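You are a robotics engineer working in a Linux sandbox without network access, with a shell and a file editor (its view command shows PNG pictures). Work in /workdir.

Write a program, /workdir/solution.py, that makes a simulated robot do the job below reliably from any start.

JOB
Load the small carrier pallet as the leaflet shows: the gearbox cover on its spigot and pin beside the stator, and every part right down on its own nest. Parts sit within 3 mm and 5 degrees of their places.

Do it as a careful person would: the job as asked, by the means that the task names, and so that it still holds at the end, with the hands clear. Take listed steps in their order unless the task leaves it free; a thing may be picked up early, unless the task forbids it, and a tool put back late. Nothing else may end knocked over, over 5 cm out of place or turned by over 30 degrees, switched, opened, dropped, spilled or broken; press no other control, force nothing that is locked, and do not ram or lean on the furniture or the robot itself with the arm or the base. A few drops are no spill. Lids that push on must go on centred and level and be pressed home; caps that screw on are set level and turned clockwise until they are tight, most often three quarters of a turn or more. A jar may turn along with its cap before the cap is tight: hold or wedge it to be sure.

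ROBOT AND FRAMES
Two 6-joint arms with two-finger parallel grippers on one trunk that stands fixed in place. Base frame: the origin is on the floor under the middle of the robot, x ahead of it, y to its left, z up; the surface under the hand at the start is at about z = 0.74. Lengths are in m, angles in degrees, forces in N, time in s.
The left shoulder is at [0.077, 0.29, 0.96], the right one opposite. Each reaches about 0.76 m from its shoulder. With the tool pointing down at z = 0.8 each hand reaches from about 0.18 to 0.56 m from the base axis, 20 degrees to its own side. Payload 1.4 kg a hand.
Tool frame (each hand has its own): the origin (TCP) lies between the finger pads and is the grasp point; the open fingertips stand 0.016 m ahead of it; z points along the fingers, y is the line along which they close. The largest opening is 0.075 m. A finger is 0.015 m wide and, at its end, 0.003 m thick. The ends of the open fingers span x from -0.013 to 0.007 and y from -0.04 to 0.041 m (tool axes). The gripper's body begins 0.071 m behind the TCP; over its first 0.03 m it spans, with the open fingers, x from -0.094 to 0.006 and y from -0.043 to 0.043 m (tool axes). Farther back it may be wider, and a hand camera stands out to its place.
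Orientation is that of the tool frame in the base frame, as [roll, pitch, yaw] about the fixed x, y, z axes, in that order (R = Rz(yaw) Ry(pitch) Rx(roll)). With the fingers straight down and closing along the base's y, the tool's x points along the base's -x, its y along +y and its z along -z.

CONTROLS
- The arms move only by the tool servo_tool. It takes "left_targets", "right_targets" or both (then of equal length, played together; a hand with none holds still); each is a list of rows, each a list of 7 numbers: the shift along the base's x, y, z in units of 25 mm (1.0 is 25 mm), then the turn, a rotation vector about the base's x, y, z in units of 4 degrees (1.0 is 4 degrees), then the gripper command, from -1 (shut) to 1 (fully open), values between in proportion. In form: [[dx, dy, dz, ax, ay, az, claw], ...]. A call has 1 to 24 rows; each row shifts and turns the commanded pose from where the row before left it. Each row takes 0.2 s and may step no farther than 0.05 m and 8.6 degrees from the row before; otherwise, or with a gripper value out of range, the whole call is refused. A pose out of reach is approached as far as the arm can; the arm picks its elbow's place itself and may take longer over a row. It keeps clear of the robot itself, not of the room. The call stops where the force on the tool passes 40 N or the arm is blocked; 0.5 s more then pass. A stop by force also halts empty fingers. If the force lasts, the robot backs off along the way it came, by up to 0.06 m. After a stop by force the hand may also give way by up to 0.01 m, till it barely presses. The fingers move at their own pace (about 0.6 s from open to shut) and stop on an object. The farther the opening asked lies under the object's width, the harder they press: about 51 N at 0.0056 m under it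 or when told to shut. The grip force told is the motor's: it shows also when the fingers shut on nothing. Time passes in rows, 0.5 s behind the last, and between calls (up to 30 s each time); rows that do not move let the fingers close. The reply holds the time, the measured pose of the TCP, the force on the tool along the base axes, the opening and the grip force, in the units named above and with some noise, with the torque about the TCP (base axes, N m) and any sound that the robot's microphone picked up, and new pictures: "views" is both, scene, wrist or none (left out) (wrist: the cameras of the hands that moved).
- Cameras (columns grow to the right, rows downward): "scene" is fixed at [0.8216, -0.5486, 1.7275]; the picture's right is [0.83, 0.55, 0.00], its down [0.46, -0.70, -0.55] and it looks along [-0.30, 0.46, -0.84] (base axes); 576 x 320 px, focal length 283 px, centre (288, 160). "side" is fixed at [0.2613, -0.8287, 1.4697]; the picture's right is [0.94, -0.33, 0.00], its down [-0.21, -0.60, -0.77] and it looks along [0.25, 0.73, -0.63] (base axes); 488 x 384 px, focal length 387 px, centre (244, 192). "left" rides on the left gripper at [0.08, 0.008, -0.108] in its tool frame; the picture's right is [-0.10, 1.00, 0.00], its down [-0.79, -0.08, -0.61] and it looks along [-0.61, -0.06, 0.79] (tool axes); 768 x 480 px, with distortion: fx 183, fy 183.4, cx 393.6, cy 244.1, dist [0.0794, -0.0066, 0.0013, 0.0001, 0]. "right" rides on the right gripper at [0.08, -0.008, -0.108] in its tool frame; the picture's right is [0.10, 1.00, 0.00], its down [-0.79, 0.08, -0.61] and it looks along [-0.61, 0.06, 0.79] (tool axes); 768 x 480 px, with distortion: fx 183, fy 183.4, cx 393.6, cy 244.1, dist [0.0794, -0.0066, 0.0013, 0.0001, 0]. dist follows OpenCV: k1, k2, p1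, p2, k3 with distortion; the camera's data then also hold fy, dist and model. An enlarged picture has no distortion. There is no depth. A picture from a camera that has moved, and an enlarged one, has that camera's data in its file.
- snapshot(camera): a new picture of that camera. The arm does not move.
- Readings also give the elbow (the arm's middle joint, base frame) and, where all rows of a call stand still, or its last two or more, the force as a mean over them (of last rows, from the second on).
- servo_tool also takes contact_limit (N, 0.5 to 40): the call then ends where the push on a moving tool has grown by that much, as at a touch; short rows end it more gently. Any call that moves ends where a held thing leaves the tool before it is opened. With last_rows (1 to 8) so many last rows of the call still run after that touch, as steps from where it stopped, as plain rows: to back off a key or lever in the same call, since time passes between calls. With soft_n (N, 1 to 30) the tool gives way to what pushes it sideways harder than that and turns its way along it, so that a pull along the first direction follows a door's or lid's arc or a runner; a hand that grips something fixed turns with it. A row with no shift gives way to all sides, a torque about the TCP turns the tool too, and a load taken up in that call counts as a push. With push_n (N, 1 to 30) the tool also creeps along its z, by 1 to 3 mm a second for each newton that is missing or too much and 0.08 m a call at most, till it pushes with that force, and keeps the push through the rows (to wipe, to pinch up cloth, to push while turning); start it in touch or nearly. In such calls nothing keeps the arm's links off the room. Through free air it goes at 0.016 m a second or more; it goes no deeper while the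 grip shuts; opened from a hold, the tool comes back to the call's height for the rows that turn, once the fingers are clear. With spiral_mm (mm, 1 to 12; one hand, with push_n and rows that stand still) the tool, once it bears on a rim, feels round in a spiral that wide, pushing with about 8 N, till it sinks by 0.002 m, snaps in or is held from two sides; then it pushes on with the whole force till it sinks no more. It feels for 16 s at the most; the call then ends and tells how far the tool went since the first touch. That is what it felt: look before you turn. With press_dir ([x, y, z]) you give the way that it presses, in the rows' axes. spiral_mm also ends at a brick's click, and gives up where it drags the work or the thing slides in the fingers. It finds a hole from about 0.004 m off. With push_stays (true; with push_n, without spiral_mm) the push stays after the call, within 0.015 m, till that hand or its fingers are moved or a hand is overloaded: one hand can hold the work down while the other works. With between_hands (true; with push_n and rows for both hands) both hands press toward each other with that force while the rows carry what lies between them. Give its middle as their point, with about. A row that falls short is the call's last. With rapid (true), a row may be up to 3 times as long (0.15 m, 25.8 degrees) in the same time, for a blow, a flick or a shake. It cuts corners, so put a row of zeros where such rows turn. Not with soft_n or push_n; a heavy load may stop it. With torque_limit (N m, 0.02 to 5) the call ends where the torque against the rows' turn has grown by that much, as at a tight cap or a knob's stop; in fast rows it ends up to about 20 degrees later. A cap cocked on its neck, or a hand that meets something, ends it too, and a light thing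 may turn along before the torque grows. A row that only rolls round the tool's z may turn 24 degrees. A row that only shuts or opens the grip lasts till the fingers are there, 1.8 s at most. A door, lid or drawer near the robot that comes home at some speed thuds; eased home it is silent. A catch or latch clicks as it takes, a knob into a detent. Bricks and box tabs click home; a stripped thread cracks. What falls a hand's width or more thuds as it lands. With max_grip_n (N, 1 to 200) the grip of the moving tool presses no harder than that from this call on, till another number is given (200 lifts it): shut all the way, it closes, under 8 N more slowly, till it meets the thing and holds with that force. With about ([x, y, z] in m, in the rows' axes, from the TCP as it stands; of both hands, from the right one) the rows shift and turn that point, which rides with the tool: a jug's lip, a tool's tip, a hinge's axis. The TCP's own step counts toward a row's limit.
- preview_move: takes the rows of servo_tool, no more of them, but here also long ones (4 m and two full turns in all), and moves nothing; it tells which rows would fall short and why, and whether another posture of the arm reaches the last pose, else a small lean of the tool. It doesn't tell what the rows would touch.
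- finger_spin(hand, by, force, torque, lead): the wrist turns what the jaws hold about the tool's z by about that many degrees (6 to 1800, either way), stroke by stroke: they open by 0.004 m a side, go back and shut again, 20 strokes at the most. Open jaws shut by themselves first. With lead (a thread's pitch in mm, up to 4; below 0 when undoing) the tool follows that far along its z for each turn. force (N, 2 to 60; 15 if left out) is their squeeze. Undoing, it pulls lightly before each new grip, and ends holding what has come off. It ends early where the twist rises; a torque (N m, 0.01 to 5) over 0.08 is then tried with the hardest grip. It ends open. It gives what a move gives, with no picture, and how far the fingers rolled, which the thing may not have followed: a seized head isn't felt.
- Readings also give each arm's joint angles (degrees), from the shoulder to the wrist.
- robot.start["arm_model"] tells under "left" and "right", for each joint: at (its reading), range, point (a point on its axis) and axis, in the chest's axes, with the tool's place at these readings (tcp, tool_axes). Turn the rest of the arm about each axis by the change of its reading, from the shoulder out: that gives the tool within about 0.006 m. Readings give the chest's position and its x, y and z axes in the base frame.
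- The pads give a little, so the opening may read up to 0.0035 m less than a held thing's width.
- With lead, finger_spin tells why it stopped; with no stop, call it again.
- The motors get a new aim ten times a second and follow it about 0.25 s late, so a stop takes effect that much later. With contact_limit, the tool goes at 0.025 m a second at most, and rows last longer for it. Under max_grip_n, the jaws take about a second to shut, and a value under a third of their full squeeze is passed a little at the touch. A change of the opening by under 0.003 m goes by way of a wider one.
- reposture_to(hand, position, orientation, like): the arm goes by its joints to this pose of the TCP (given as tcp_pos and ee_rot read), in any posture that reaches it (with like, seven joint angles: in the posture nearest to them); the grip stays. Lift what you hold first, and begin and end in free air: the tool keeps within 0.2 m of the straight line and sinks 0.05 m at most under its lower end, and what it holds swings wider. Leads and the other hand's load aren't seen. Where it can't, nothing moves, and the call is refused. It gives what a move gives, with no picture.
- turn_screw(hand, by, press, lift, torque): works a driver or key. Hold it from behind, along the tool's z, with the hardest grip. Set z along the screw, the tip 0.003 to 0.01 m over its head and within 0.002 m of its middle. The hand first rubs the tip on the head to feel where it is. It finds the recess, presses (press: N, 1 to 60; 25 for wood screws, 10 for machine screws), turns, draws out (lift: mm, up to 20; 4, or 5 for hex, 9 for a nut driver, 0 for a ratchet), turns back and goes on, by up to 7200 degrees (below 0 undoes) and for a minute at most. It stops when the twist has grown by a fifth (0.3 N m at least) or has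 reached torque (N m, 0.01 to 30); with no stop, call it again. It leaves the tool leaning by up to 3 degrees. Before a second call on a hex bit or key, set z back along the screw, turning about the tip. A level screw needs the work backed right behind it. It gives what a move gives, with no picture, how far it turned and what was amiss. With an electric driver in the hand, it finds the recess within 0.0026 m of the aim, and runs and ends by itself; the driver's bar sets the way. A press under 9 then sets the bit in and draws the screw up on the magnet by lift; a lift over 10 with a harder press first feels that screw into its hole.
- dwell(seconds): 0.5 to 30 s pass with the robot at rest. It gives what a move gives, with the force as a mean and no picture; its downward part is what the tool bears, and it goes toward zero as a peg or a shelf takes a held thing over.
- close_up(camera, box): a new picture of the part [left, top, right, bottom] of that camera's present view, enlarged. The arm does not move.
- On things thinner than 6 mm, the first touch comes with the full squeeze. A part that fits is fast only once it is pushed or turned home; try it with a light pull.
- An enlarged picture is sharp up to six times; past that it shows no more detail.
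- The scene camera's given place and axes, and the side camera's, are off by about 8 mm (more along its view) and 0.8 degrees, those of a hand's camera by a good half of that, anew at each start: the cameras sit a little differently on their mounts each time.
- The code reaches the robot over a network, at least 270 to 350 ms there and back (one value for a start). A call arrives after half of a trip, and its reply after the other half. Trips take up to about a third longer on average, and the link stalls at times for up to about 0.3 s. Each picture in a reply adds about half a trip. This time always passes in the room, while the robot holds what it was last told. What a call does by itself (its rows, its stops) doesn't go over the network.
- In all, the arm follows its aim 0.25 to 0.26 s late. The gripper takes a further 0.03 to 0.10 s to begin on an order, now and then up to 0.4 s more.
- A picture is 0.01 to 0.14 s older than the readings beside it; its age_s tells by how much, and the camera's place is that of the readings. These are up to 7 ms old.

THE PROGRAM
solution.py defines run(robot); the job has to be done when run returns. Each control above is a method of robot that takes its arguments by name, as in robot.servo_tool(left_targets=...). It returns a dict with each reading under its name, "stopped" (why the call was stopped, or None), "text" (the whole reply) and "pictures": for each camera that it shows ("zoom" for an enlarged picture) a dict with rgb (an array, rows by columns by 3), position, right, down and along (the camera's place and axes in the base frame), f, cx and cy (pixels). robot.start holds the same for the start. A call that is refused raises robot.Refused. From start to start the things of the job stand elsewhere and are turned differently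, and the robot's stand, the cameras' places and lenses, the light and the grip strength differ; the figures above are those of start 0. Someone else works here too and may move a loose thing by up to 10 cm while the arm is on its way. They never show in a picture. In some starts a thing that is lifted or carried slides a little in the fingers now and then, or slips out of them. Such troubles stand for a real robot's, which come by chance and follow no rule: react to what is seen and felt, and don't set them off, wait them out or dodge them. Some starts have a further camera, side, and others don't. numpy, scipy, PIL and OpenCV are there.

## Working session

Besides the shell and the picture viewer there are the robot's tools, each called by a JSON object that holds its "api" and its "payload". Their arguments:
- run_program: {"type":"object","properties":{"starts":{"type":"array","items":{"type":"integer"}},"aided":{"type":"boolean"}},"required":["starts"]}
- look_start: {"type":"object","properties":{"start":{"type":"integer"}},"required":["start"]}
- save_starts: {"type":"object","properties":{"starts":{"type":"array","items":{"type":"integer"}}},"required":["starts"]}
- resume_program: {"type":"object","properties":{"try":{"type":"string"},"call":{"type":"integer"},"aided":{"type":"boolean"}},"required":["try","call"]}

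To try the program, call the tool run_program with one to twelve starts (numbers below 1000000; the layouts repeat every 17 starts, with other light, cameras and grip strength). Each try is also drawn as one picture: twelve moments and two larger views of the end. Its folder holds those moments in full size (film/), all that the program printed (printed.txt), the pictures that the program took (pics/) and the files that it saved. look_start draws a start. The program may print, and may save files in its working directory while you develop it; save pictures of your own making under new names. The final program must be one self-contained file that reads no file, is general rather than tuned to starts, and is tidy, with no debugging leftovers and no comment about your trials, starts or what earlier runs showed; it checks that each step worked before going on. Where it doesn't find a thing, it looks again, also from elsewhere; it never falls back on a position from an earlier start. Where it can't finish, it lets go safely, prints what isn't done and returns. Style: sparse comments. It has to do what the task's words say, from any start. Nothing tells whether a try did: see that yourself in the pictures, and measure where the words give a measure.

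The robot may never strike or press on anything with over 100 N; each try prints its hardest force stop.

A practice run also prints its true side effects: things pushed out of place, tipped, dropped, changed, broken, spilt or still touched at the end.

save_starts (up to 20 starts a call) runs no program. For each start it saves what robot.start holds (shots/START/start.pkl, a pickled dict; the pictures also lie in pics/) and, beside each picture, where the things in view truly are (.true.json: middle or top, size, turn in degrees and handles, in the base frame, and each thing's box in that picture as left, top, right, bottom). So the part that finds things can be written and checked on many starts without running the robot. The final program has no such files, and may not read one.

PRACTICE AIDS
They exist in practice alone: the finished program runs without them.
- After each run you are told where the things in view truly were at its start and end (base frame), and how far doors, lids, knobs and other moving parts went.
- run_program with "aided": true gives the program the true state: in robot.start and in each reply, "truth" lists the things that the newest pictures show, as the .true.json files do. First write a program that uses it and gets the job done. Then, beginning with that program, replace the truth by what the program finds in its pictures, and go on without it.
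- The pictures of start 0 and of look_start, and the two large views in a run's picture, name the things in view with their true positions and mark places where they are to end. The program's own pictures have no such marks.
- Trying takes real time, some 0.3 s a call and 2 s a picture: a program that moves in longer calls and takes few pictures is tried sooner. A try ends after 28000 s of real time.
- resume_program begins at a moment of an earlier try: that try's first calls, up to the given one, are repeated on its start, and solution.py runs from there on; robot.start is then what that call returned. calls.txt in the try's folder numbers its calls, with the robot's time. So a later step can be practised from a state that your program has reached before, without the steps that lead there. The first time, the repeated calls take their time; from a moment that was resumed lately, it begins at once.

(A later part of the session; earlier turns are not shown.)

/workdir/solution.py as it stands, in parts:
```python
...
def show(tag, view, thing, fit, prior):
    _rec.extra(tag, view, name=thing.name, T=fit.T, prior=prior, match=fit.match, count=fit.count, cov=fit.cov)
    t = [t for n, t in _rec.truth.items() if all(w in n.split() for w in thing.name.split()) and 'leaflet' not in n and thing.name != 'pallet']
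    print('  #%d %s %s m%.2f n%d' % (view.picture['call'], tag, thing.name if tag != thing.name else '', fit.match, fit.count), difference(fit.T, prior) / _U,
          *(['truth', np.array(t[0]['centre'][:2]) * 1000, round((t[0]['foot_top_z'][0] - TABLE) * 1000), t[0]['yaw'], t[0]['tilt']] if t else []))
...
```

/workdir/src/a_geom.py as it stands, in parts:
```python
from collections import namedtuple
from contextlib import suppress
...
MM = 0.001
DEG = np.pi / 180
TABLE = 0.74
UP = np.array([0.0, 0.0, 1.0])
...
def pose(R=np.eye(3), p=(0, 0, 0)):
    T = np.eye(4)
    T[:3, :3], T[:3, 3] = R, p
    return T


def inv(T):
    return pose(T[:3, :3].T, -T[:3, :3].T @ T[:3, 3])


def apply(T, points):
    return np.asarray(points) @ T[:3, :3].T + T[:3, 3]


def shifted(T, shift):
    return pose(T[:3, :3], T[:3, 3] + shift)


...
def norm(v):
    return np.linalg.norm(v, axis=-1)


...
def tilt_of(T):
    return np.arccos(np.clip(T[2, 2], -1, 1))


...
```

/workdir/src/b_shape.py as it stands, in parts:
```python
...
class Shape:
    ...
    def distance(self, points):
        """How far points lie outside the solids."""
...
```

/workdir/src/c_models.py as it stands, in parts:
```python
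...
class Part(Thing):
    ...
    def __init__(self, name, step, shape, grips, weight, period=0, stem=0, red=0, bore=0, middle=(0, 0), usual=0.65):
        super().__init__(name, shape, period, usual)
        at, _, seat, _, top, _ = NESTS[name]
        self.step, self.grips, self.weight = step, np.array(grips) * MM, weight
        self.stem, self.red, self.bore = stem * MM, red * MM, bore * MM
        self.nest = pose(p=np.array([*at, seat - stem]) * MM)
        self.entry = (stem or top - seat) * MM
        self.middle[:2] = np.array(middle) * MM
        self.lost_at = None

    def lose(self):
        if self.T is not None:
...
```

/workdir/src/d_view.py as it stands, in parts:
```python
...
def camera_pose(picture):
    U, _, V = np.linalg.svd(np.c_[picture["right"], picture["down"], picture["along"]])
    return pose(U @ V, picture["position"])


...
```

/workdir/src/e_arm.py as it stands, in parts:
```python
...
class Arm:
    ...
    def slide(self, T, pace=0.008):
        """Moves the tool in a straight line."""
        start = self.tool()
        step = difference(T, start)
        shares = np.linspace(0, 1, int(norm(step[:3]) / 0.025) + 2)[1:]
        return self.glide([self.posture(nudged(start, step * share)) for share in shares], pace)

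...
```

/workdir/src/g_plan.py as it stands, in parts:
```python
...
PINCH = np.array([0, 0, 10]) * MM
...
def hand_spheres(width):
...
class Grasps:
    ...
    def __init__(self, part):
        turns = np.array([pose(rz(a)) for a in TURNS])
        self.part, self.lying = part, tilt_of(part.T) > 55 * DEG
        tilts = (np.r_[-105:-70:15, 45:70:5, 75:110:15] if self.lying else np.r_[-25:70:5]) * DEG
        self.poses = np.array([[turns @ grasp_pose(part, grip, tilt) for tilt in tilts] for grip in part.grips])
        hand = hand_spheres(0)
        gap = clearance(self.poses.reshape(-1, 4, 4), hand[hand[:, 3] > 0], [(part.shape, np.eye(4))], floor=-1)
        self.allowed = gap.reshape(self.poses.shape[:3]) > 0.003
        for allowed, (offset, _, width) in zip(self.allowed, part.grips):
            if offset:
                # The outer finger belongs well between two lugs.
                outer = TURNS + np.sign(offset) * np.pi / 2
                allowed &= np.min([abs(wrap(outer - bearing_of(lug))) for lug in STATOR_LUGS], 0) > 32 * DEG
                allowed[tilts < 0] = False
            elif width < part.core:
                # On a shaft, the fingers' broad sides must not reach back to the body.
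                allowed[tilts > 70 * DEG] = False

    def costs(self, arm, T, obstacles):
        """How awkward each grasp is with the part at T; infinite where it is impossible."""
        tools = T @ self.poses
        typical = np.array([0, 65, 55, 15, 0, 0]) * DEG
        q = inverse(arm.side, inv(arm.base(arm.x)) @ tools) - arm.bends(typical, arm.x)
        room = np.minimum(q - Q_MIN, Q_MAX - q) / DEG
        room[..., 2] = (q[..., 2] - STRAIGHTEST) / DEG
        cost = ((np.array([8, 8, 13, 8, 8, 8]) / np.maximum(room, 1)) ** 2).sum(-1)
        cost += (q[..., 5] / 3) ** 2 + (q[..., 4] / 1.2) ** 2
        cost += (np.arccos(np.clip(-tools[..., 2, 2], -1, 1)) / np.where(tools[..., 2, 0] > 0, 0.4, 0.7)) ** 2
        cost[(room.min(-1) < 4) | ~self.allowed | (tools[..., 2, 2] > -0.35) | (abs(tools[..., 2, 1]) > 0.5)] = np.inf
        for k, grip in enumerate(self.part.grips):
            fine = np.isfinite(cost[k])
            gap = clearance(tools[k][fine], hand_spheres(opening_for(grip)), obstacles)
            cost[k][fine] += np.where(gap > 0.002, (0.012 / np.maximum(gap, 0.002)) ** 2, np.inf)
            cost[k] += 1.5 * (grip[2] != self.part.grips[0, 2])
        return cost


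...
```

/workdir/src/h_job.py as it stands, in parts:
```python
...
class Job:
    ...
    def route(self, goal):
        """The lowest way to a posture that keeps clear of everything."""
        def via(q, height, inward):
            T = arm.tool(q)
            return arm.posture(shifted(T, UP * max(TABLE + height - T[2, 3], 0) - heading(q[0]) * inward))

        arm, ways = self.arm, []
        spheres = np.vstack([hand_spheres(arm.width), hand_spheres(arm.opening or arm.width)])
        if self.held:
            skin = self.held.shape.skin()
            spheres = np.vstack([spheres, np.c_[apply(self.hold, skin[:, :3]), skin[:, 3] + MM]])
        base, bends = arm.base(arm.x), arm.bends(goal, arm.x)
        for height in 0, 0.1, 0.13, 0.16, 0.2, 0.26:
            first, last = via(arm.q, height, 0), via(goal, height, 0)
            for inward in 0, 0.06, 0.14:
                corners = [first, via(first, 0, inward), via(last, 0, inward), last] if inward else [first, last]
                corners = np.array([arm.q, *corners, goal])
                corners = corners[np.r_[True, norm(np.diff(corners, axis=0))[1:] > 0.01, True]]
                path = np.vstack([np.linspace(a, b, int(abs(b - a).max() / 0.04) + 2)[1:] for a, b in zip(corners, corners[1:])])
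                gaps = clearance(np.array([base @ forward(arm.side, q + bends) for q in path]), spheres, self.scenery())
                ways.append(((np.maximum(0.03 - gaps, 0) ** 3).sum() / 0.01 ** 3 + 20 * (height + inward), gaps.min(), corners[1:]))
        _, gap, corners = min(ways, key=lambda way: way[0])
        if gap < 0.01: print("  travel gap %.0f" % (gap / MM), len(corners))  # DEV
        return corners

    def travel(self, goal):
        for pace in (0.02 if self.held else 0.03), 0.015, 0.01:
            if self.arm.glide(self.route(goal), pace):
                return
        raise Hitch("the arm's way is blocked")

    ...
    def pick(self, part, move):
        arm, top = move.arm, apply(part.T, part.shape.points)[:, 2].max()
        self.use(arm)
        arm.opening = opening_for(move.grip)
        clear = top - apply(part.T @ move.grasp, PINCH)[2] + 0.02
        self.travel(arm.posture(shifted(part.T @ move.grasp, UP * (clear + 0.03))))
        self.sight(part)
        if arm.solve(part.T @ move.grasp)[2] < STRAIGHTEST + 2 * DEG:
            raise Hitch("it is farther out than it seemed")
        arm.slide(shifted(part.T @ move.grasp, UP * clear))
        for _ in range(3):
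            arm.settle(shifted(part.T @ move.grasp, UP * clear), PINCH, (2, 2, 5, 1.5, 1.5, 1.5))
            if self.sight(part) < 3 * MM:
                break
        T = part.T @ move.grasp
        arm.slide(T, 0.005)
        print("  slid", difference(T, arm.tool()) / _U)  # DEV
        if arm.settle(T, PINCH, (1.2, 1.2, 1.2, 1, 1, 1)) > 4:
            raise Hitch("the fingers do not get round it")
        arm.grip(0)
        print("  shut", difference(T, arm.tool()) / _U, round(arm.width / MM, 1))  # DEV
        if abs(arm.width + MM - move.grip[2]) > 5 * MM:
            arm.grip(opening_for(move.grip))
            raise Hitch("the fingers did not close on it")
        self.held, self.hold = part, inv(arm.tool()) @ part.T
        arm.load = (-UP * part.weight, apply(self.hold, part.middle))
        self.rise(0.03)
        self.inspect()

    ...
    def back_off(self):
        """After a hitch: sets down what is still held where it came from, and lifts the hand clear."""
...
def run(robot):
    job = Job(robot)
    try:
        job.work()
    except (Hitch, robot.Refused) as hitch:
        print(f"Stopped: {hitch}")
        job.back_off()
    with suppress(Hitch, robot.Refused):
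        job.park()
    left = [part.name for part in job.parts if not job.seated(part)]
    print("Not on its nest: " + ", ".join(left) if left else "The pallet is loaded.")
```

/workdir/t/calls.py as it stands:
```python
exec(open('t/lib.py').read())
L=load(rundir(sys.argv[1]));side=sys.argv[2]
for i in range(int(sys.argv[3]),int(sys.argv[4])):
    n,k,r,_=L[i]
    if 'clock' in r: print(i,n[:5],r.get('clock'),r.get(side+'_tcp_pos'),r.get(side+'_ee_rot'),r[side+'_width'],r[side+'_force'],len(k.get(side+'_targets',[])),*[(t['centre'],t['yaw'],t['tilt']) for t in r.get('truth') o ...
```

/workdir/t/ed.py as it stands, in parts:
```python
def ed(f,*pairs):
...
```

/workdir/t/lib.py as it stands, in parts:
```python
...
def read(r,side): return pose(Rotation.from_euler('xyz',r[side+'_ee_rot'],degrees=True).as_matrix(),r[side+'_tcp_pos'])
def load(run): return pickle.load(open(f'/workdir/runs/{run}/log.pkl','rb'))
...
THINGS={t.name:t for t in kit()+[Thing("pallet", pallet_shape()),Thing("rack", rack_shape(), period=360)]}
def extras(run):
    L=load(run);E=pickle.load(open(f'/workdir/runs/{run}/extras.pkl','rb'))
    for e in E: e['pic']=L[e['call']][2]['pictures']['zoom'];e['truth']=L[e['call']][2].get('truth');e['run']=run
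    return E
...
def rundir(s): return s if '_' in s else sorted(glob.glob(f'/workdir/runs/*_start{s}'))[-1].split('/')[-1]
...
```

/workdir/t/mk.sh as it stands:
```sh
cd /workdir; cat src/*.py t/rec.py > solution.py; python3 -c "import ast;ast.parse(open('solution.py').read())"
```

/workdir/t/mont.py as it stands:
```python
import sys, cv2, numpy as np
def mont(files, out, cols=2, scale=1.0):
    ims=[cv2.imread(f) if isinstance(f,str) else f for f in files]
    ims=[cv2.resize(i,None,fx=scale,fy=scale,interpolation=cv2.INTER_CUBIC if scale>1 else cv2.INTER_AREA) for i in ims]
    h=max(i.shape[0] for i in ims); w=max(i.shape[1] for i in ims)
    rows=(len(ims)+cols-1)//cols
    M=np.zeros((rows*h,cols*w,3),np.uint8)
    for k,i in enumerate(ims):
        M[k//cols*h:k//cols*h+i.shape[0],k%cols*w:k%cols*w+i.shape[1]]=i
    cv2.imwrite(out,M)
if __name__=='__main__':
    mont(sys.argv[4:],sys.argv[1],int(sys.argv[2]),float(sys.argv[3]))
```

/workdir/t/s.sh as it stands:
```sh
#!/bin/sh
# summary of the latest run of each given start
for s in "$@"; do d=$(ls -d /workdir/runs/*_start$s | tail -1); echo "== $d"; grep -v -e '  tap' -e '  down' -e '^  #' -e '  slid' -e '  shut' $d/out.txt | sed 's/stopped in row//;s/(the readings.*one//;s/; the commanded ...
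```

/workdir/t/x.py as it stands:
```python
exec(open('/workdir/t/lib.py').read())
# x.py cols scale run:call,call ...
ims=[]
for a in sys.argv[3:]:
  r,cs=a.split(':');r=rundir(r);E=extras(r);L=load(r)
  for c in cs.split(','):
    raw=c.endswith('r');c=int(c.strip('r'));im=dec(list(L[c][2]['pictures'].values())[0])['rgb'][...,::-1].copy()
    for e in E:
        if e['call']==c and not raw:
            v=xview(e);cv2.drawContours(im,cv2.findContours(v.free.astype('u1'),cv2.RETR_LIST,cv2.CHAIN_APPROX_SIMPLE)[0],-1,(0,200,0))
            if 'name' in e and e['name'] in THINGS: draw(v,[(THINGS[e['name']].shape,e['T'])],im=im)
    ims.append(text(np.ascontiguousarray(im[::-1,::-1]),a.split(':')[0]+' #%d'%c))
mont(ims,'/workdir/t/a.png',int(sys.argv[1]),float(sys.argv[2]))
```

```bash
cd /workdir; python3 t/calls.py 32 right 609 634 pinion | cut -c1-160; python3 t/x.py 2 0.6 32:490,609; ls runs/027_start32/film | head -20; grep -i -e rack -e holder runs/027_start32/*.txt | head -5
```

```text
610 servo 1441.7 [0.3679, -0.4105, 0.7751] [176.8, -47.1, -63.5] 0.0315 [-5.3, 1.1, 16.5] 18 ([0.377, -0.438, 0.755], 18.0, 108)
611 servo 1443.0 [0.3674, -0.4124, 0.775] [176.9, -47.1, -63.8] 0.0313 [-6.5, 4.1, 16.4] 2 ([0.377, -0.438, 0.755], 18.0, 108)
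612 servo 1444.2 [0.3683, -0.4107, 0.7753] [177.0, -47.1, -63.6] 0.0313 [-7.0, -0.5, 16.7] 2 ([0.377, -0.438, 0.755], 18.0, 108)
613 servo 1445.5 [0.3673, -0.4113, 0.7764] [176.5, -47.3, -63.2] 0.0338 [-4.0, 0.8, 8.1] 2 ([0.377, -0.438, 0.755], 18.0, 108)
614 repos 1446.5 [0.3674, -0.4111, 0.7769] [176.5, -47.3, -63.3] 0.0308 [-0.7, -1.2, -0.4] 0 ([0.377, -0.438, 0.755], 18.0, 108)
615 servo 1448.3 [0.3668, -0.4119, 0.7763] [176.6, -47.6, -63.4] 0.0317 [-4.9, 0.0, 13.2] 2 ([0.377, -0.438, 0.755], 18.0, 108)
616 servo 1449.5 [0.3671, -0.412, 0.7762] [176.7, -47.6, -63.5] 0.0313 [-8.4, 0.3, 17.0] 2 ([0.377, -0.438, 0.755], 18.0, 108)
617 servo 1450.7 [0.3672, -0.4121, 0.7762] [176.6, -47.6, -63.4] 0.0313 [-7.4, 0.8, 17.8] 2 ([0.377, -0.438, 0.755], 18.0, 108)
618 servo 1451.9 [0.3672, -0.4122, 0.7761] [176.5, -47.6, -63.4] 0.0311 [-7.8, 2.1, 18.8] 2 ([0.377, -0.438, 0.755], 18.0, 108)
619 servo 1453.3 [0.3662, -0.4125, 0.7772] [176.1, -47.7, -63.1] 0.0334 [-2.8, 1.2, 6.5] 2 ([0.377, -0.438, 0.755], 18.0, 108)
620 repos 1454.8 [0.3657, -0.413, 0.7784] [175.8, -47.9, -63.0] 0.0311 [-0.1, 0.0, -1.5] 0 ([0.377, -0.438, 0.755], 18.0, 108)
621 servo 1456.5 [0.3649, -0.4135, 0.7778] [175.5, -48.0, -62.7] 0.0315 [-5.8, -0.3, 13.3] 2 ([0.377, -0.438, 0.755], 18.0, 108)
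622 servo 1457.7 [0.3654, -0.413, 0.7776] [175.7, -48.1, -62.8] 0.0311 [-6.8, 1.6, 18.8] 2 ([0.377, -0.438, 0.755], 18.0, 108)
623 servo 1459.0 [0.3656, -0.4127, 0.7776] [175.7, -48.1, -62.7] 0.0311 [-6.8, 0.9, 18.0] 2 ([0.377, -0.438, 0.755], 18.0, 108)
624 servo 1460.2 [0.3656, -0.4131, 0.7776] [175.7, -48.1, -62.8] 0.0308 [-9.0, 1.6, 19.7] 2 ([0.377, -0.438, 0.755], 18.0, 108)
625 servo 1461.4 [0.3647, -0.4133, 0.7787] [175.0, -48.2, -62.3] 0.0329 [-3.7, 0.9, 7.2] 2 ([0.377, -0.438, 0.755], 18.0, 108)
626 repos 1463.0 [0.3641, -0.4137, 0.7797] [174.7, -48.4, -62.1] 0.0304 [-0.8, -0.1, -0.1] 0 ([0.377, -0.438, 0.755], 18.0, 108)
627 servo 1468.6 [0.3663, -0.4145, 0.862] [174.6, -48.4, -62.1] 0.032 [3.3, 1.7, -2.7] 24 ([0.377, -0.438, 0.755], 18.0, 108)
628 servo 1470.8 [0.3651, -0.4146, 0.8726] [174.7, -48.4, -62.2] 0.032 [2.2, 0.9, -1.8] 7 ([0.377, -0.438, 0.755], 18.0, 108)
629 servo 1488.5 [0.344, -0.4347, 0.8249] [-163.6, 7.3, 165.4] 0.032 [-0.7, 0.3, 0.7] 24 ([0.377, -0.438, 0.755], 18.0, 108)
630 servo 1491.5 [0.3691, -0.4303, 0.8314] [-178.9, 7.1, 117.1] 0.032 [-1.7, 0.6, 0.5] 11 ([0.377, -0.438, 0.755], 18.0, 108)
632 servo 1495.0 [0.3701, -0.4309, 0.8036] [-178.9, 6.8, 117.1] 0.032 [-3.1, 2.1, 0.2] 10 ([0.377, -0.438, 0.755], 18.0, 108)
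633 servo 1496.2 [0.3678, -0.4284, 0.7979] [-178.2, 6.0, 117.3] 0.032 [-0.9, 0.4, -1.4] 2 ([0.377, -0.438, 0.755], 18.0, 108)
00_0s.png
01_55s.png
02_111s.png
03_170s.png
04_277s.png
05_426s.png
06_662s.png
07_880s.png
08_1104s.png
09_1304s.png
10_1623s.png
11_1992s.png
runs/027_start32/out.txt:  #29 seek 0.29 rack m0.29 n198 [-7.8 -5.1 6.6 -1.3 0.5 -1.8]
runs/027_start32/out.txt:  #35 seek 0.71 rack m0.71 n340 [1.8 -0.4 -1.9 -1. -1.3 -0.8]
```

View /workdir/t/a.png

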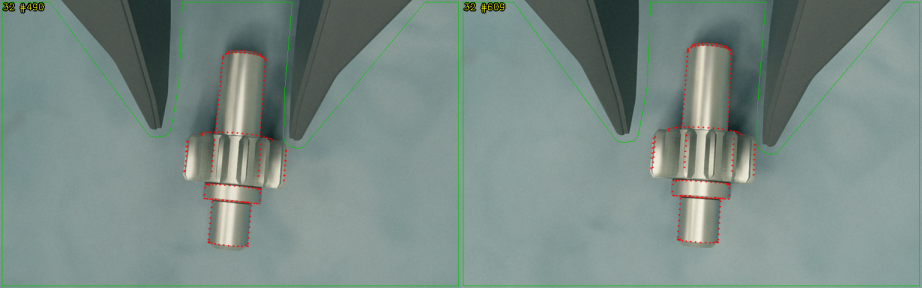

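```bash
cd /workdir; cat t/lib.py | head -30; cat > t/an26.py <<'E'
exec(open('t/lib.py').read())
r=rundir('32');E=extras(r);L=load(r)
print([(t['name'],t['centre'],t.get('size')) for t in L[0][2]['truth']])
rack=[e for e in E if e.get('name')=='rack'][-1]['T']
for c in 490,527,566,609:
    e=[e for e in E if e['call']==c][0]
    lens=L[0][2]['pictures']['right']
    R = Rotation.from_euler("xyz", L[0][2]["right_ee_rot"], degrees=True).as_matrix()
    mount=inv(pose(R,L[0][2]['right_tcp_pos']))@camera_pose(lens)
    tool=e['C']@inv(mount)
    P=apply(e['T'],[0,0,.048])
    tool=shifted(tool,P-apply(tool,PINCH)+UP*.011)
    S=hand_spheres(.032); pts=apply(tool,S[:,:3])
    z=pts[:,2]-S[:,3]-TABLE; d=THINGS['rack'].shape.distance(apply(inv(rack),pts))-S[:,3]
    print(c,180-tilt_of(tool)/DEG,'table',z.min()/MM,S[z.argmin()]/MM,'rack',d.min()/MM,S[d.argmin()]/MM, rack[:3,3],P, pts[z.argmin()])
E
python3 t/an26.py
```

```text
import pickle,glob,sys,time
for _f in sorted(glob.glob('/workdir/src/*.py')): exec(compile(open(_f).read(),_f,'exec'))
np.set_printoptions(precision=3,suppress=True,linewidth=170)
sys.path.insert(0,'/workdir/t')
from mont import mont
def read(r,side): return pose(Rotation.from_euler('xyz',r[side+'_ee_rot'],degrees=True).as_matrix(),r[side+'_tcp_pos'])
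def load(run): return pickle.load(open(f'/workdir/runs/{run}/log.pkl','rb'))
def dec(p):
    p=dict(p);p['rgb']=np.ascontiguousarray(cv2.imdecode(np.frombuffer(p['jpg'],np.uint8),1)[...,::-1]);return p
def shots(run):
    out=[];last=None
    for i,(name,k,r,note) in enumerate(load(run)):
        if 'clock' in r: last=r
        for c,p in r['pictures'].items():
            out.append(dict(i=i,cam=k.get('camera',c),zoom=c=='zoom',pic=p,r=last,note=note,run=run,truth=r.get('truth')))
    return out
def cam(p): 
    U,_,V=np.linalg.svd(np.c_[p['right'],p['down'],p['along']]);return pose(U@V,p['position'])
def ortho(p,T,c,z,half=(0.22,0.18),res=0.0005):
    ys,xs=np.meshgrid(np.arange(half[0],-half[0],-res),np.arange(half[1],-half[1],-res))
    P=apply(inv(T),np.stack([xs+c[0],ys+c[1],np.full_like(xs,z)],-1))
    im=cv2.remap(p['rgb'],(P[...,0]/P[...,2]*p['f']+p['cx']-.5).astype('f4'),(P[...,1]/P[...,2]*p['f']+p['cy']-.5).astype('f4'),cv2.INTER_CUBIC)[...,::-1].copy()
    return im
def draw(v,items,scale=1,im=None):
    if im is None: im=cv2.resize(v.rgb[...,::-1].astype(np.uint8),None,fx=scale,fy=scale,interpolation=cv2.INTER_CUBIC)
    for it in items:
        _,uv,n=v.outline(it[0],it[1]);col=it[2] if len(it)>2 else (0,0,255)
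        for p in uv: cv2.circle(im,tuple((((p+.5)*scale-.5)*16).astype(int)),12,col,-1,cv2.LINE_AA,4)
    return im
def text(im,s,y=16):
[('small gearbox cover', [0.792, 0.352, 0.763], [0.187, 0.138, 0.045]), ('small wound stator', [0.75, -0.362, 0.762], [0.124, 0.111, 0.044]), ('small end shield', [0.383, 0.281, 0.756], [0.105, 0.118, 0.032]), ('small drive gear', [0.406, -0.188, 0.753], [0.059, 0.059, 0.026]), ('pinion shaft', [0.375, -0.372, 0.77], [0.031, 0.031, 0.06]), ('finished rotor', [0.539, -0.287, 0.782], [0.054, 0.054, 0.084]), ('wide sealed bearing', [0.521, -0.409, 0.747], [0.047, 0.047, 0.014]), ('narrow sealed bearing', [0.563, -0.521, 0.745], [0.035, 0.035, 0.011]), ('small carrier pallet', [0.62, 0.0, 0.766], [0.38, 0.29, 0.053])]
490 41.84779703177642 table 7.373369680057973 [ -8.  -18.5  15.    0. ] rack 178.2547252875986 [-30. -36. -79.  12.] [ 0.579 -0.351  0.732] [ 0.352 -0.418  0.746] [ 0.37  -0.413  0.747]
527 41.86435955578261 table 6.914986065634676 [-8.  18.5 15.   0. ] rack 181.1523840583962 [-58. -36. -79.  12.] [ 0.579 -0.351  0.732] [ 0.354 -0.418  0.746] [ 0.336 -0.418  0.747]
566 41.8441542241477 table 7.233917273655521 [ -8.  -18.5  15.    0. ] rack 188.86333188379393 [  8. -37. -50.   0.] [ 0.579 -0.351  0.732] [ 0.352 -0.417  0.745] [ 0.369 -0.41   0.747]
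609 42.2701903339734 table 6.826467558730842 [ -8.  -18.5  15.    0. ] rack 186.27668816063533 [  7.  -18.   15.5   0. ] [ 0.579 -0.351  0.732] [ 0.354 -0.416  0.746] [ 0.37  -0.407  0.747]
```

```bash
cd /workdir; cat > t/an27.py <<'E'
exec(open('t/lib.py').read())
L=load(rundir('32'))
for i in [492,495,500,505,530,535,540,570,575,580,610,611,612,617,618,623,624]:
    r=L[i][2];T=read(r,'right');F=np.array(r['right_force']);M=np.array(r['right_moment'])
    p=np.cross(F,M)/(F@F)
    # slide along F to the TCP's height - 12 mm
    p=p+F*(-0.012-p[2])/F[2]
    print(i,F,M,(T[:3,:3].T@p/MM).round())
E
python3 t/an27.py
```

```text
492 [-4.9  1.5 11.4] [ 1.63 -0.01  0.46] [-98. -26. -88.]
495 [-6.2  2.6 13.5] [1.99 0.07 0.53] [-99. -19. -90.]
500 [-6.   5.8 17.9] [2.45 0.11 0.74] [-97. -20. -88.]
505 [-5.7  5.6 17.7] [2.43 0.07 0.7 ] [-97. -21. -88.]
530 [-2.2  7.5 15.7] [ 2.02  1.09 -0.26] [-99.  41. -91.]
535 [-3.2  5.8 16. ] [ 1.97  1.09 -0.2 ] [-94.  43. -89.]
540 [-0.8  7.9 15.3] [ 2.04  1.08 -0.26] [-101.   38.  -95.]
570 [-4.8  0.2 16.6] [2.42 0.43 0.73] [-109.  -22.  -99.]
575 [-4.5  1.1 16.3] [2.31 0.44 0.66] [-105.  -20.  -96.]
580 [-6.1 -0.6 16. ] [2.24 0.42 0.75] [-102.  -21.  -93.]
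610 [-5.3  1.1 16.5] [2.13 0.5  0.84] [-97. -31. -88.]
611 [-6.5  4.1 16.4] [2.49 0.46 1.12] [-109.  -44. -102.]
612 [-7.  -0.5 16.7] [2.48 0.5  1.13] [-108.  -39. -101.]
617 [-7.4  0.8 17.8] [2.7  0.5  1.14] [-107.  -41. -102.]
618 [-7.8  2.1 18.8] [2.81 0.56 1.14] [-106.  -39. -101.]
623 [-6.8  0.9 18. ] [2.64 0.54 1.15] [-105.  -39. -103.]
624 [-9.   1.6 19.7] [2.86 0.57 1.15] [-101.  -37.  -97.]
```

```bash
cd /workdir; cat t/ed.py; cat > t/e1.py <<'E'
exec(open('t/ed.py').read())
ed('src/g_plan.py',
 "allowed[tilts > 70 * DEG] = False","allowed[abs(tilts) > 70 * DEG] = False",
 """        cost[(room.min(-1) < 4) | ~self.allowed | (tools[..., 2, 2] > -0.35) | (abs(tools[..., 2, 1]) > 0.5)] = np.inf
""","""        for missed in self.part.missed:
            cost += 2 * (norm((self.poses[..., 2, :] - missed[2]) / [0.3, 0.3, 0.3, 0.01]) < 1)
        too_flat = (tools[..., 2, 0] > 0.53) | (abs(tools[..., 2, 1]) > 0.5) | (tools[..., 2, 2] > -0.35)
        cost[(room.min(-1) < 4) | ~self.allowed | too_flat] = np.inf
""")
ed('src/c_models.py',"        self.lost_at = None\n\n","        self.lost_at, self.missed = None, []\n\n")
ed('src/h_job.py',
"""        arm.slide(T, 0.005)
        print("  slid",""","""        part.missed.append(move.grasp)
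        arm.slide(T, 0.005)
        print("  slid",""",
"""        self.held, self.hold = part, inv(arm.tool()) @ part.T
""","""        part.missed.pop()
        self.held, self.hold = part, inv(arm.tool()) @ part.T
""")
E
python3 t/e1.py; sh t/mk.sh; sed -n 358,366p runs/027_start32/calls.txt
```

```text
def ed(f,*pairs):
    f='/workdir/'+f;s=open(f).read()
    for a,b in zip(pairs[::2],pairs[1::2]):
        if isinstance(a,tuple):
            i=s.index(a[0]);j=s.index(a[1],i+1) if a[1] else len(s);s=s[:i]+b+s[j:]
        else:
            assert s.count(a)==1,(s.count(a),a);s=s.replace(a,b)
    open(f,'w').write(s)
358 708.2 s servo_tool
359 711.5 s servo_tool
360 711.8 s close_up
361 712.6 s close_up
362 717.0 s servo_tool
363 717.3 s close_up
364 719.9 s servo_tool
365 723.8 s servo_tool
366 724.1 s close_up
```

{"api": "resume_program", "payload": {"try": "027_start32", "call": 363, "aided": true}}

```text
start 32: the program ran to its end; ended at 1687 s after 411 calls; force stops 0; side effects: none; picture: runs/028_start32/film.png
truly, at the start (base frame, m): small gearbox cover middle [0.792, 0.352, 0.763], turned -7.0 degrees; small wound stator middle [0.75, -0.362, 0.762], turned -133.0 degrees; small end shield middle [0.383, 0.281, 0.756], turned -30.0 degrees; small drive gear middle [0.406, -0.188, 0.753], turned -176.0 degrees; pinion shaft middle [0.375, -0.372, 0.77], turned 9.0 degrees; finished rotor middle [0.539, -0.287, 0.782], turned -154.0 degrees; wide sealed bearing middle [0.521, -0.409, 0.747], turned -67.0 degrees; narrow sealed bearing middle [0.563, -0.521, 0.745], turned -39.0 degrees; small carrier pallet middle [0.62, 0.0, 0.766], turned -90.0 degrees
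truly, at the end (base frame, m): small gearbox cover middle [0.69, 0.083, 0.801], turned -90.0 degrees; small wound stator middle [0.689, -0.104, 0.789], turned -89.0 degrees; small end shield middle [0.546, 0.118, 0.79], turned -90.0 degrees; small drive gear middle [0.568, 0.008, 0.783], turned -154.0 degrees; pinion shaft middle [0.504, 0.008, 0.794], turned 29.0 degrees; finished rotor middle [0.536, -0.07, 0.806], turned -97.0 degrees; wide sealed bearing middle [0.57, -0.148, 0.777], turned -39.0 degrees; narrow sealed bearing middle [0.506, -0.148, 0.775], turned 8.0 degrees
.5 -0.3 -0.  -0.1  0.2 -0. ] truth [ 506. -148.] 30 8.0 0
The pallet is loaded.
```

```bash
cd /workdir; N=70 t/s.sh 32; grep -v -e '  tap' runs/028_start32/out.txt | awk '/plan pinion/{f=1} f' | cut -c1-150 | head -90
```

```text
== /workdir/runs/028_start32
plan pinion 15.8/3.7 here 2.1 right tilt 105 [0 29.] [-308 -311 15 -23.]
plan pinion 4.9/3.5 here 1.9 right tilt 65 [0 14.] [-115 8 24 0.]
The pallet is loaded.
cpu 383
plan pinion 15.8/3.7 here 2.1 right tilt 105 [0. 29.] [-308. -311. 15. -23.] [-15. 27. 123. 30. 9. -69.] [0. 15. 141. 7. -3. -20.]
  #260 sight pinion m0.59 n178 [3. -4.2 -2.4 1.9 -1. 0.5] truth [332. -434.] -15 -51.0 108
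  #263 sight pinion m0.59 n180 [1. 0.8 -2.9 1. -0.6 0.1] truth [332. -434.] -15 -51.0 108
  #264 sight pinion m0.61 n178 [-0. 0.1 -0. -0. -0. 0. ] truth [332. -434.] -15 -51.0 108
  slid [-3.5 0.7 -3.9 0.5 0.4 -0.3]
  shut [-0.4 0.6 0.1 0.2 -0.1 -0. ] 30.1
  #270 held w30.1 pinion m0.53 n147 [-0.7 -0.7 -3.2 0.4 -0.4 -0.1] truth [334. -435.] 13 -51.0 107
  #272 held w30.1 pinion m0.56 n147 [0.2 0.1 -0.2 0. -0. 0. ] truth [333. -301.] 25 -69.0 90
  #273 pallet m0.49 n346 [0.5 -0.6 -0.3 0. -0.1 -0.1]
  #276 held w30.1 pinion m0.57 n148 [-0.3 -0.1 0.4 -0.2 0.1 -0. ] truth [334. -301.] 0 -69.0 90
  #277 pallet m0.48 n286 [-0.1 -1. 0.2 -0. -0.2 -0.2]
   down 0 [0.1 0.2 4.8 0.1 -0.1 -0. ]
   down 0 [-1. 0.1 0.5 0. 0.3 -0.1]
  #284 sight pinion m0.59 n185 [1.7 -9.3 1.8 2.8 1.5 0.3] truth [338. -311.] -3 -69.0 90
plan pinion 4.9/3.5 here 1.9 right tilt 65 [0. 14.] [-115. 8. 24. 0.] [7. 53. 88. 62. 10. -13.] [34. 38. 120. -47. -3. -2.]
  #286 sight pinion m0.56 n189 [-0.3 -0.4 -2.6 -0.2 -0.2 0.2] truth [338. -311.] -3 -69.0 90
  #289 sight pinion m0.57 n193 [0.7 1. -0. -0. -0.5 0.1] truth [338. -311.] -3 -69.0 90
  slid [-2.6 0.6 -1.5 -0.2 0.5 0.3]
  shut [0.4 -0.1 -1.1 -0.2 -0.1 0.2] 13.1
  #294 held w13.1 pinion m0.63 n150 [-1.1 0. 0.1 -0. -0.2 0.4] truth [340. -310.] 23 -68.0 90
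  #298 held w13.1 pinion m0.55 n148 [0.4 0.3 -0. 0.3 -0.6 -0.3] truth [503. 2.] 72 28.0 0
  #299 pallet m0.68 n227 [0.2 0.1 -0.3 -0. 0.1 -0.1]
  #302 held w13.1 pinion m0.51 n136 [0.5 0.7 0.2 1.6 -1.5 -0.7] truth [503. 5.] 42 28.0 1
  #303 pallet m0.62 n308 [-0.1 0.3 -0. -0. 0. -0. ]
   down 0 [0.4 0.3 17.9 -0. -0.1 0.1]
   down 0 [-0.3 -0.2 14.4 -0.1 0.1 0.1]
   down 0 [1.4 0.8 13.4 0.1 -0.3 0.1]
   down 1 [1.2 0.9 13.3 0.1 -0.2 0.1]
   down 0 [1.4 0.8 13.1 0.1 -0.2 0.1]
   down 1 [1.4 1. 12.9 0.1 -0.3 0.1]
   down 2 [1.3 1.1 12.9 0.2 -0.3 0.2]
   down 3 [1.4 0.8 12.9 0.2 -0.4 0.1]
   down 4 [1.5 1.2 12.4 0.2 -0.4 0.2]
   down 5 [1.8 0.9 12.1 0.2 -0.5 0.1]
   down 0 [1.9 1.2 12.1 0.3 -0.6 0.1]
   down 1 [-0.7 -0. 16.1 0.2 -0.1 -0. ]
   down 0 [1.3 1.3 13.4 0.3 -0.1 0. ]
   down 0 [1.4 1. 12.9 0.2 -0.1 -0. ]
   down 1 [1. 1.3 12.8 0.3 -0.2 0.1]
   down 2 [1.2 1.1 12.9 0.3 -0.2 0. ]
   down 3 [1.2 1.1 12.7 0.3 -0.2 0. ]
   down 4 [1.4 1.2 12.3 0.3 -0.3 0. ]
   down 0 [1.5 1.6 12.1 0.4 -0.3 0. ]
   down 1 [1.8 1.3 11.8 0.3 -0.4 -0. ]
   down 2 [0.1 0.3 14.7 0.2 -0.1 -0. ]
   down 0 [1.2 0.9 13.2 0.3 -0.3 -0. ]
   down 0 [0.7 1.1 13. 0.3 -0.2 0.1]
   down 1 [1.4 1.1 12.8 0.3 -0.3 -0. ]
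   down 2 [1.3 1.2 12.8 0.3 -0.3 0. ]
   down 3 [1.5 1.1 12.6 0.3 -0.3 -0. ]
   down 4 [1.3 1.4 12.6 0.4 -0.3 0.1]
   down 5 [1.5 1.1 12.5 0.3 -0.3 -0. ]
  #337 held w13.1 pinion m0.53 n147 [-1.1 -0.5 0.1 -1. 1.9 0.4] truth [504. 8.] 42 29.0 3
  #338 pallet m0.65 n296 [-0.2 0. 0.2 -0. -0. -0. ]
   down 0 [-0.3 -0.5 17. -0.1 0.3 0.1]
   down 0 [0.9 0.4 13.7 -0. 0. 0.1]
   down 0 [1.4 0.5 12.9 -0. -0.1 0. ]
   down 1 [1.6 1.1 12.2 0.1 -0.2 0.1]
   down 0 [1.4 1.1 11.9 0. -0.2 0.1]
   down 1 [1.5 1. 11.8 0. -0.2 0.1]
   down 2 [1.2 1. 11.7 0.1 -0.3 0.1]
   down 3 [1.6 1.3 11.5 0.2 -0.5 0.1]
   down 4 [2. 1. 9.5 0.2 -0.5 0. ]
   down 0 [1.7 1.3 9.4 0.2 -0.5 0.1]
   down 1 [1.5 1.2 9.3 0.3 -0.5 0.1]
   down 2 [1.7 0.9 9.3 0.4 -0.7 -0. ]
   down 3 [1.8 1.2 7.6 0.3 -0.6 0.1]
   down 0 [1.7 1.3 7.5 0.3 -0.6 0.1]
   down 1 [1.6 1.2 7.4 0.3 -0.6 0.1]
   down 2 [1.5 1.2 7.2 0.4 -0.7 0.1]
   down 3 [1.9 1. 4. 0.2 -0.5 -0. ]
   down 0 [1.7 1.2 3.9 0.2 -0.4 0.1]
   down 1 [1.5 1. 3.5 0.2 -0.4 0. ]
   down 2 [1.5 1.1 3.5 0.3 -0.5 0.1]
   down 3 [1.6 1.1 3.1 0.3 -0.5 0.1]
   down 4 [1.5 1.1 2.9 0.4 -0.6 0.1]
   down 0 [1.8 1.1 0.1 0.3 -0.5 0. ]
  #368 pallet m0.69 n197 [-0. 0.1 -0.1 -0. 0. 0. ]
  #369 sight pinion m0.55 n180 [-1. -0.3 0.4 0.7 -0.6 -0.1] truth [504. 8.] 24 29.0 0
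  #371 pallet m0.63 n386 [0.1 -0.1 0.2 0. -0.1 -0. ]
  #371 check cover m0.52 n521 [-3.4 -1.8 2. 0.1 0.1 0.6] truth [690. 83.] 38 -90.0 0
  #371 check stator m0.74 n549 [-3. 0.4 0.5 0.2 -0.1 -0.1] truth [689. -104.] 27 -89.0 0
  #371 check rotor m0.78 n196 [-0.1 -0.3 -0.3 0. 0.3 -0. ] truth [536. -70.] 24 -97.0 0
  #371 check gear m0.66 n206 [-0.1 -0.1 0.4 0.4 -0.3 -0. ] truth [568. 8.] 30 -154.0 0
  #371 check shield m0.61 n371 [-1.2 -2.5 3.8 1.2 -0.6 -0. ] truth [546. 118.] 34 -90.0 0
  #371 check wide bearing m0.73 n260 [-0.4 -0.3 0.1 -0.2 -0. 0. ] truth [570. -148.] 30 -39.0 0
  #371 check narrow bearing m0.00 n0 [0. 0. 0. 0. 0. 0.] truth [506. -148.] 30 8.0 0
  #371 check pinion m0.64 n179 [-0.9 -0.9 -0.3 0.2 -0. -0.4] truth [504. 8.] 24 29.0 0
  #373 pallet m0.64 n283 [0.1 0.5 0. 0. -0.3 -0.1]
  #373 check cover m0.55 n576 [-2. -2.8 2.1 -0.3 -0.8 0.1] truth [690. 83.] 38 -90.0 0
```

```bash
cd /workdir; cat > t/e2.py <<'E'
exec(open('t/ed.py').read())
ed('src/a_geom.py',"from collections import namedtuple",'''"""Loads the small carrier pallet.

Things are found by fitting models of their edges to the hand cameras' pictures. The pallet is the reference:
each sight of it corrects the arm's readings, and each part is measured in the fingers before it is set down.
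"""
from collections import namedtuple''')
ed('src/h_job.py',
 "+ 20 * (height + inward), gaps.min(), corners[1:]))","+ 20 * (height + inward), corners[1:]))",
 ("        _, gap, corners = min(ways","\n    def travel"),"        return min(ways, key=lambda way: way[0])[1]\n",
 """        print(f"Stopped: {hitch}")
        job.back_off()
""","""        print(f"Stopped: {hitch}")
        with suppress(Hitch, robot.Refused):
            job.back_off()
""")
E
python3 t/e2.py
cat > t/fin.sh <<'E'
cd /workdir; cat src/*.py | grep -v '# DEV$' > solution.py; python3 -c "import ast;ast.parse(open('solution.py').read())"; wc solution.py; grep -n -e 'show(' -e '_U' -e 'extra' -e 'print' solution.py
E
sh t/fin.sh; python3 -m pyflakes solution.py 2>&1 | head; awk 'length>130' solution.py | wc -l
```

```text
 1546  9659 74592 solution.py
1496:                print(f"{part.name}: {hitch}")
1540:        print(f"Stopped: {hitch}")
1546:    print("Not on its nest: " + ", ".join(left) if left else "The pallet is loaded.")
python3.13: No module named pyflakes
9
```

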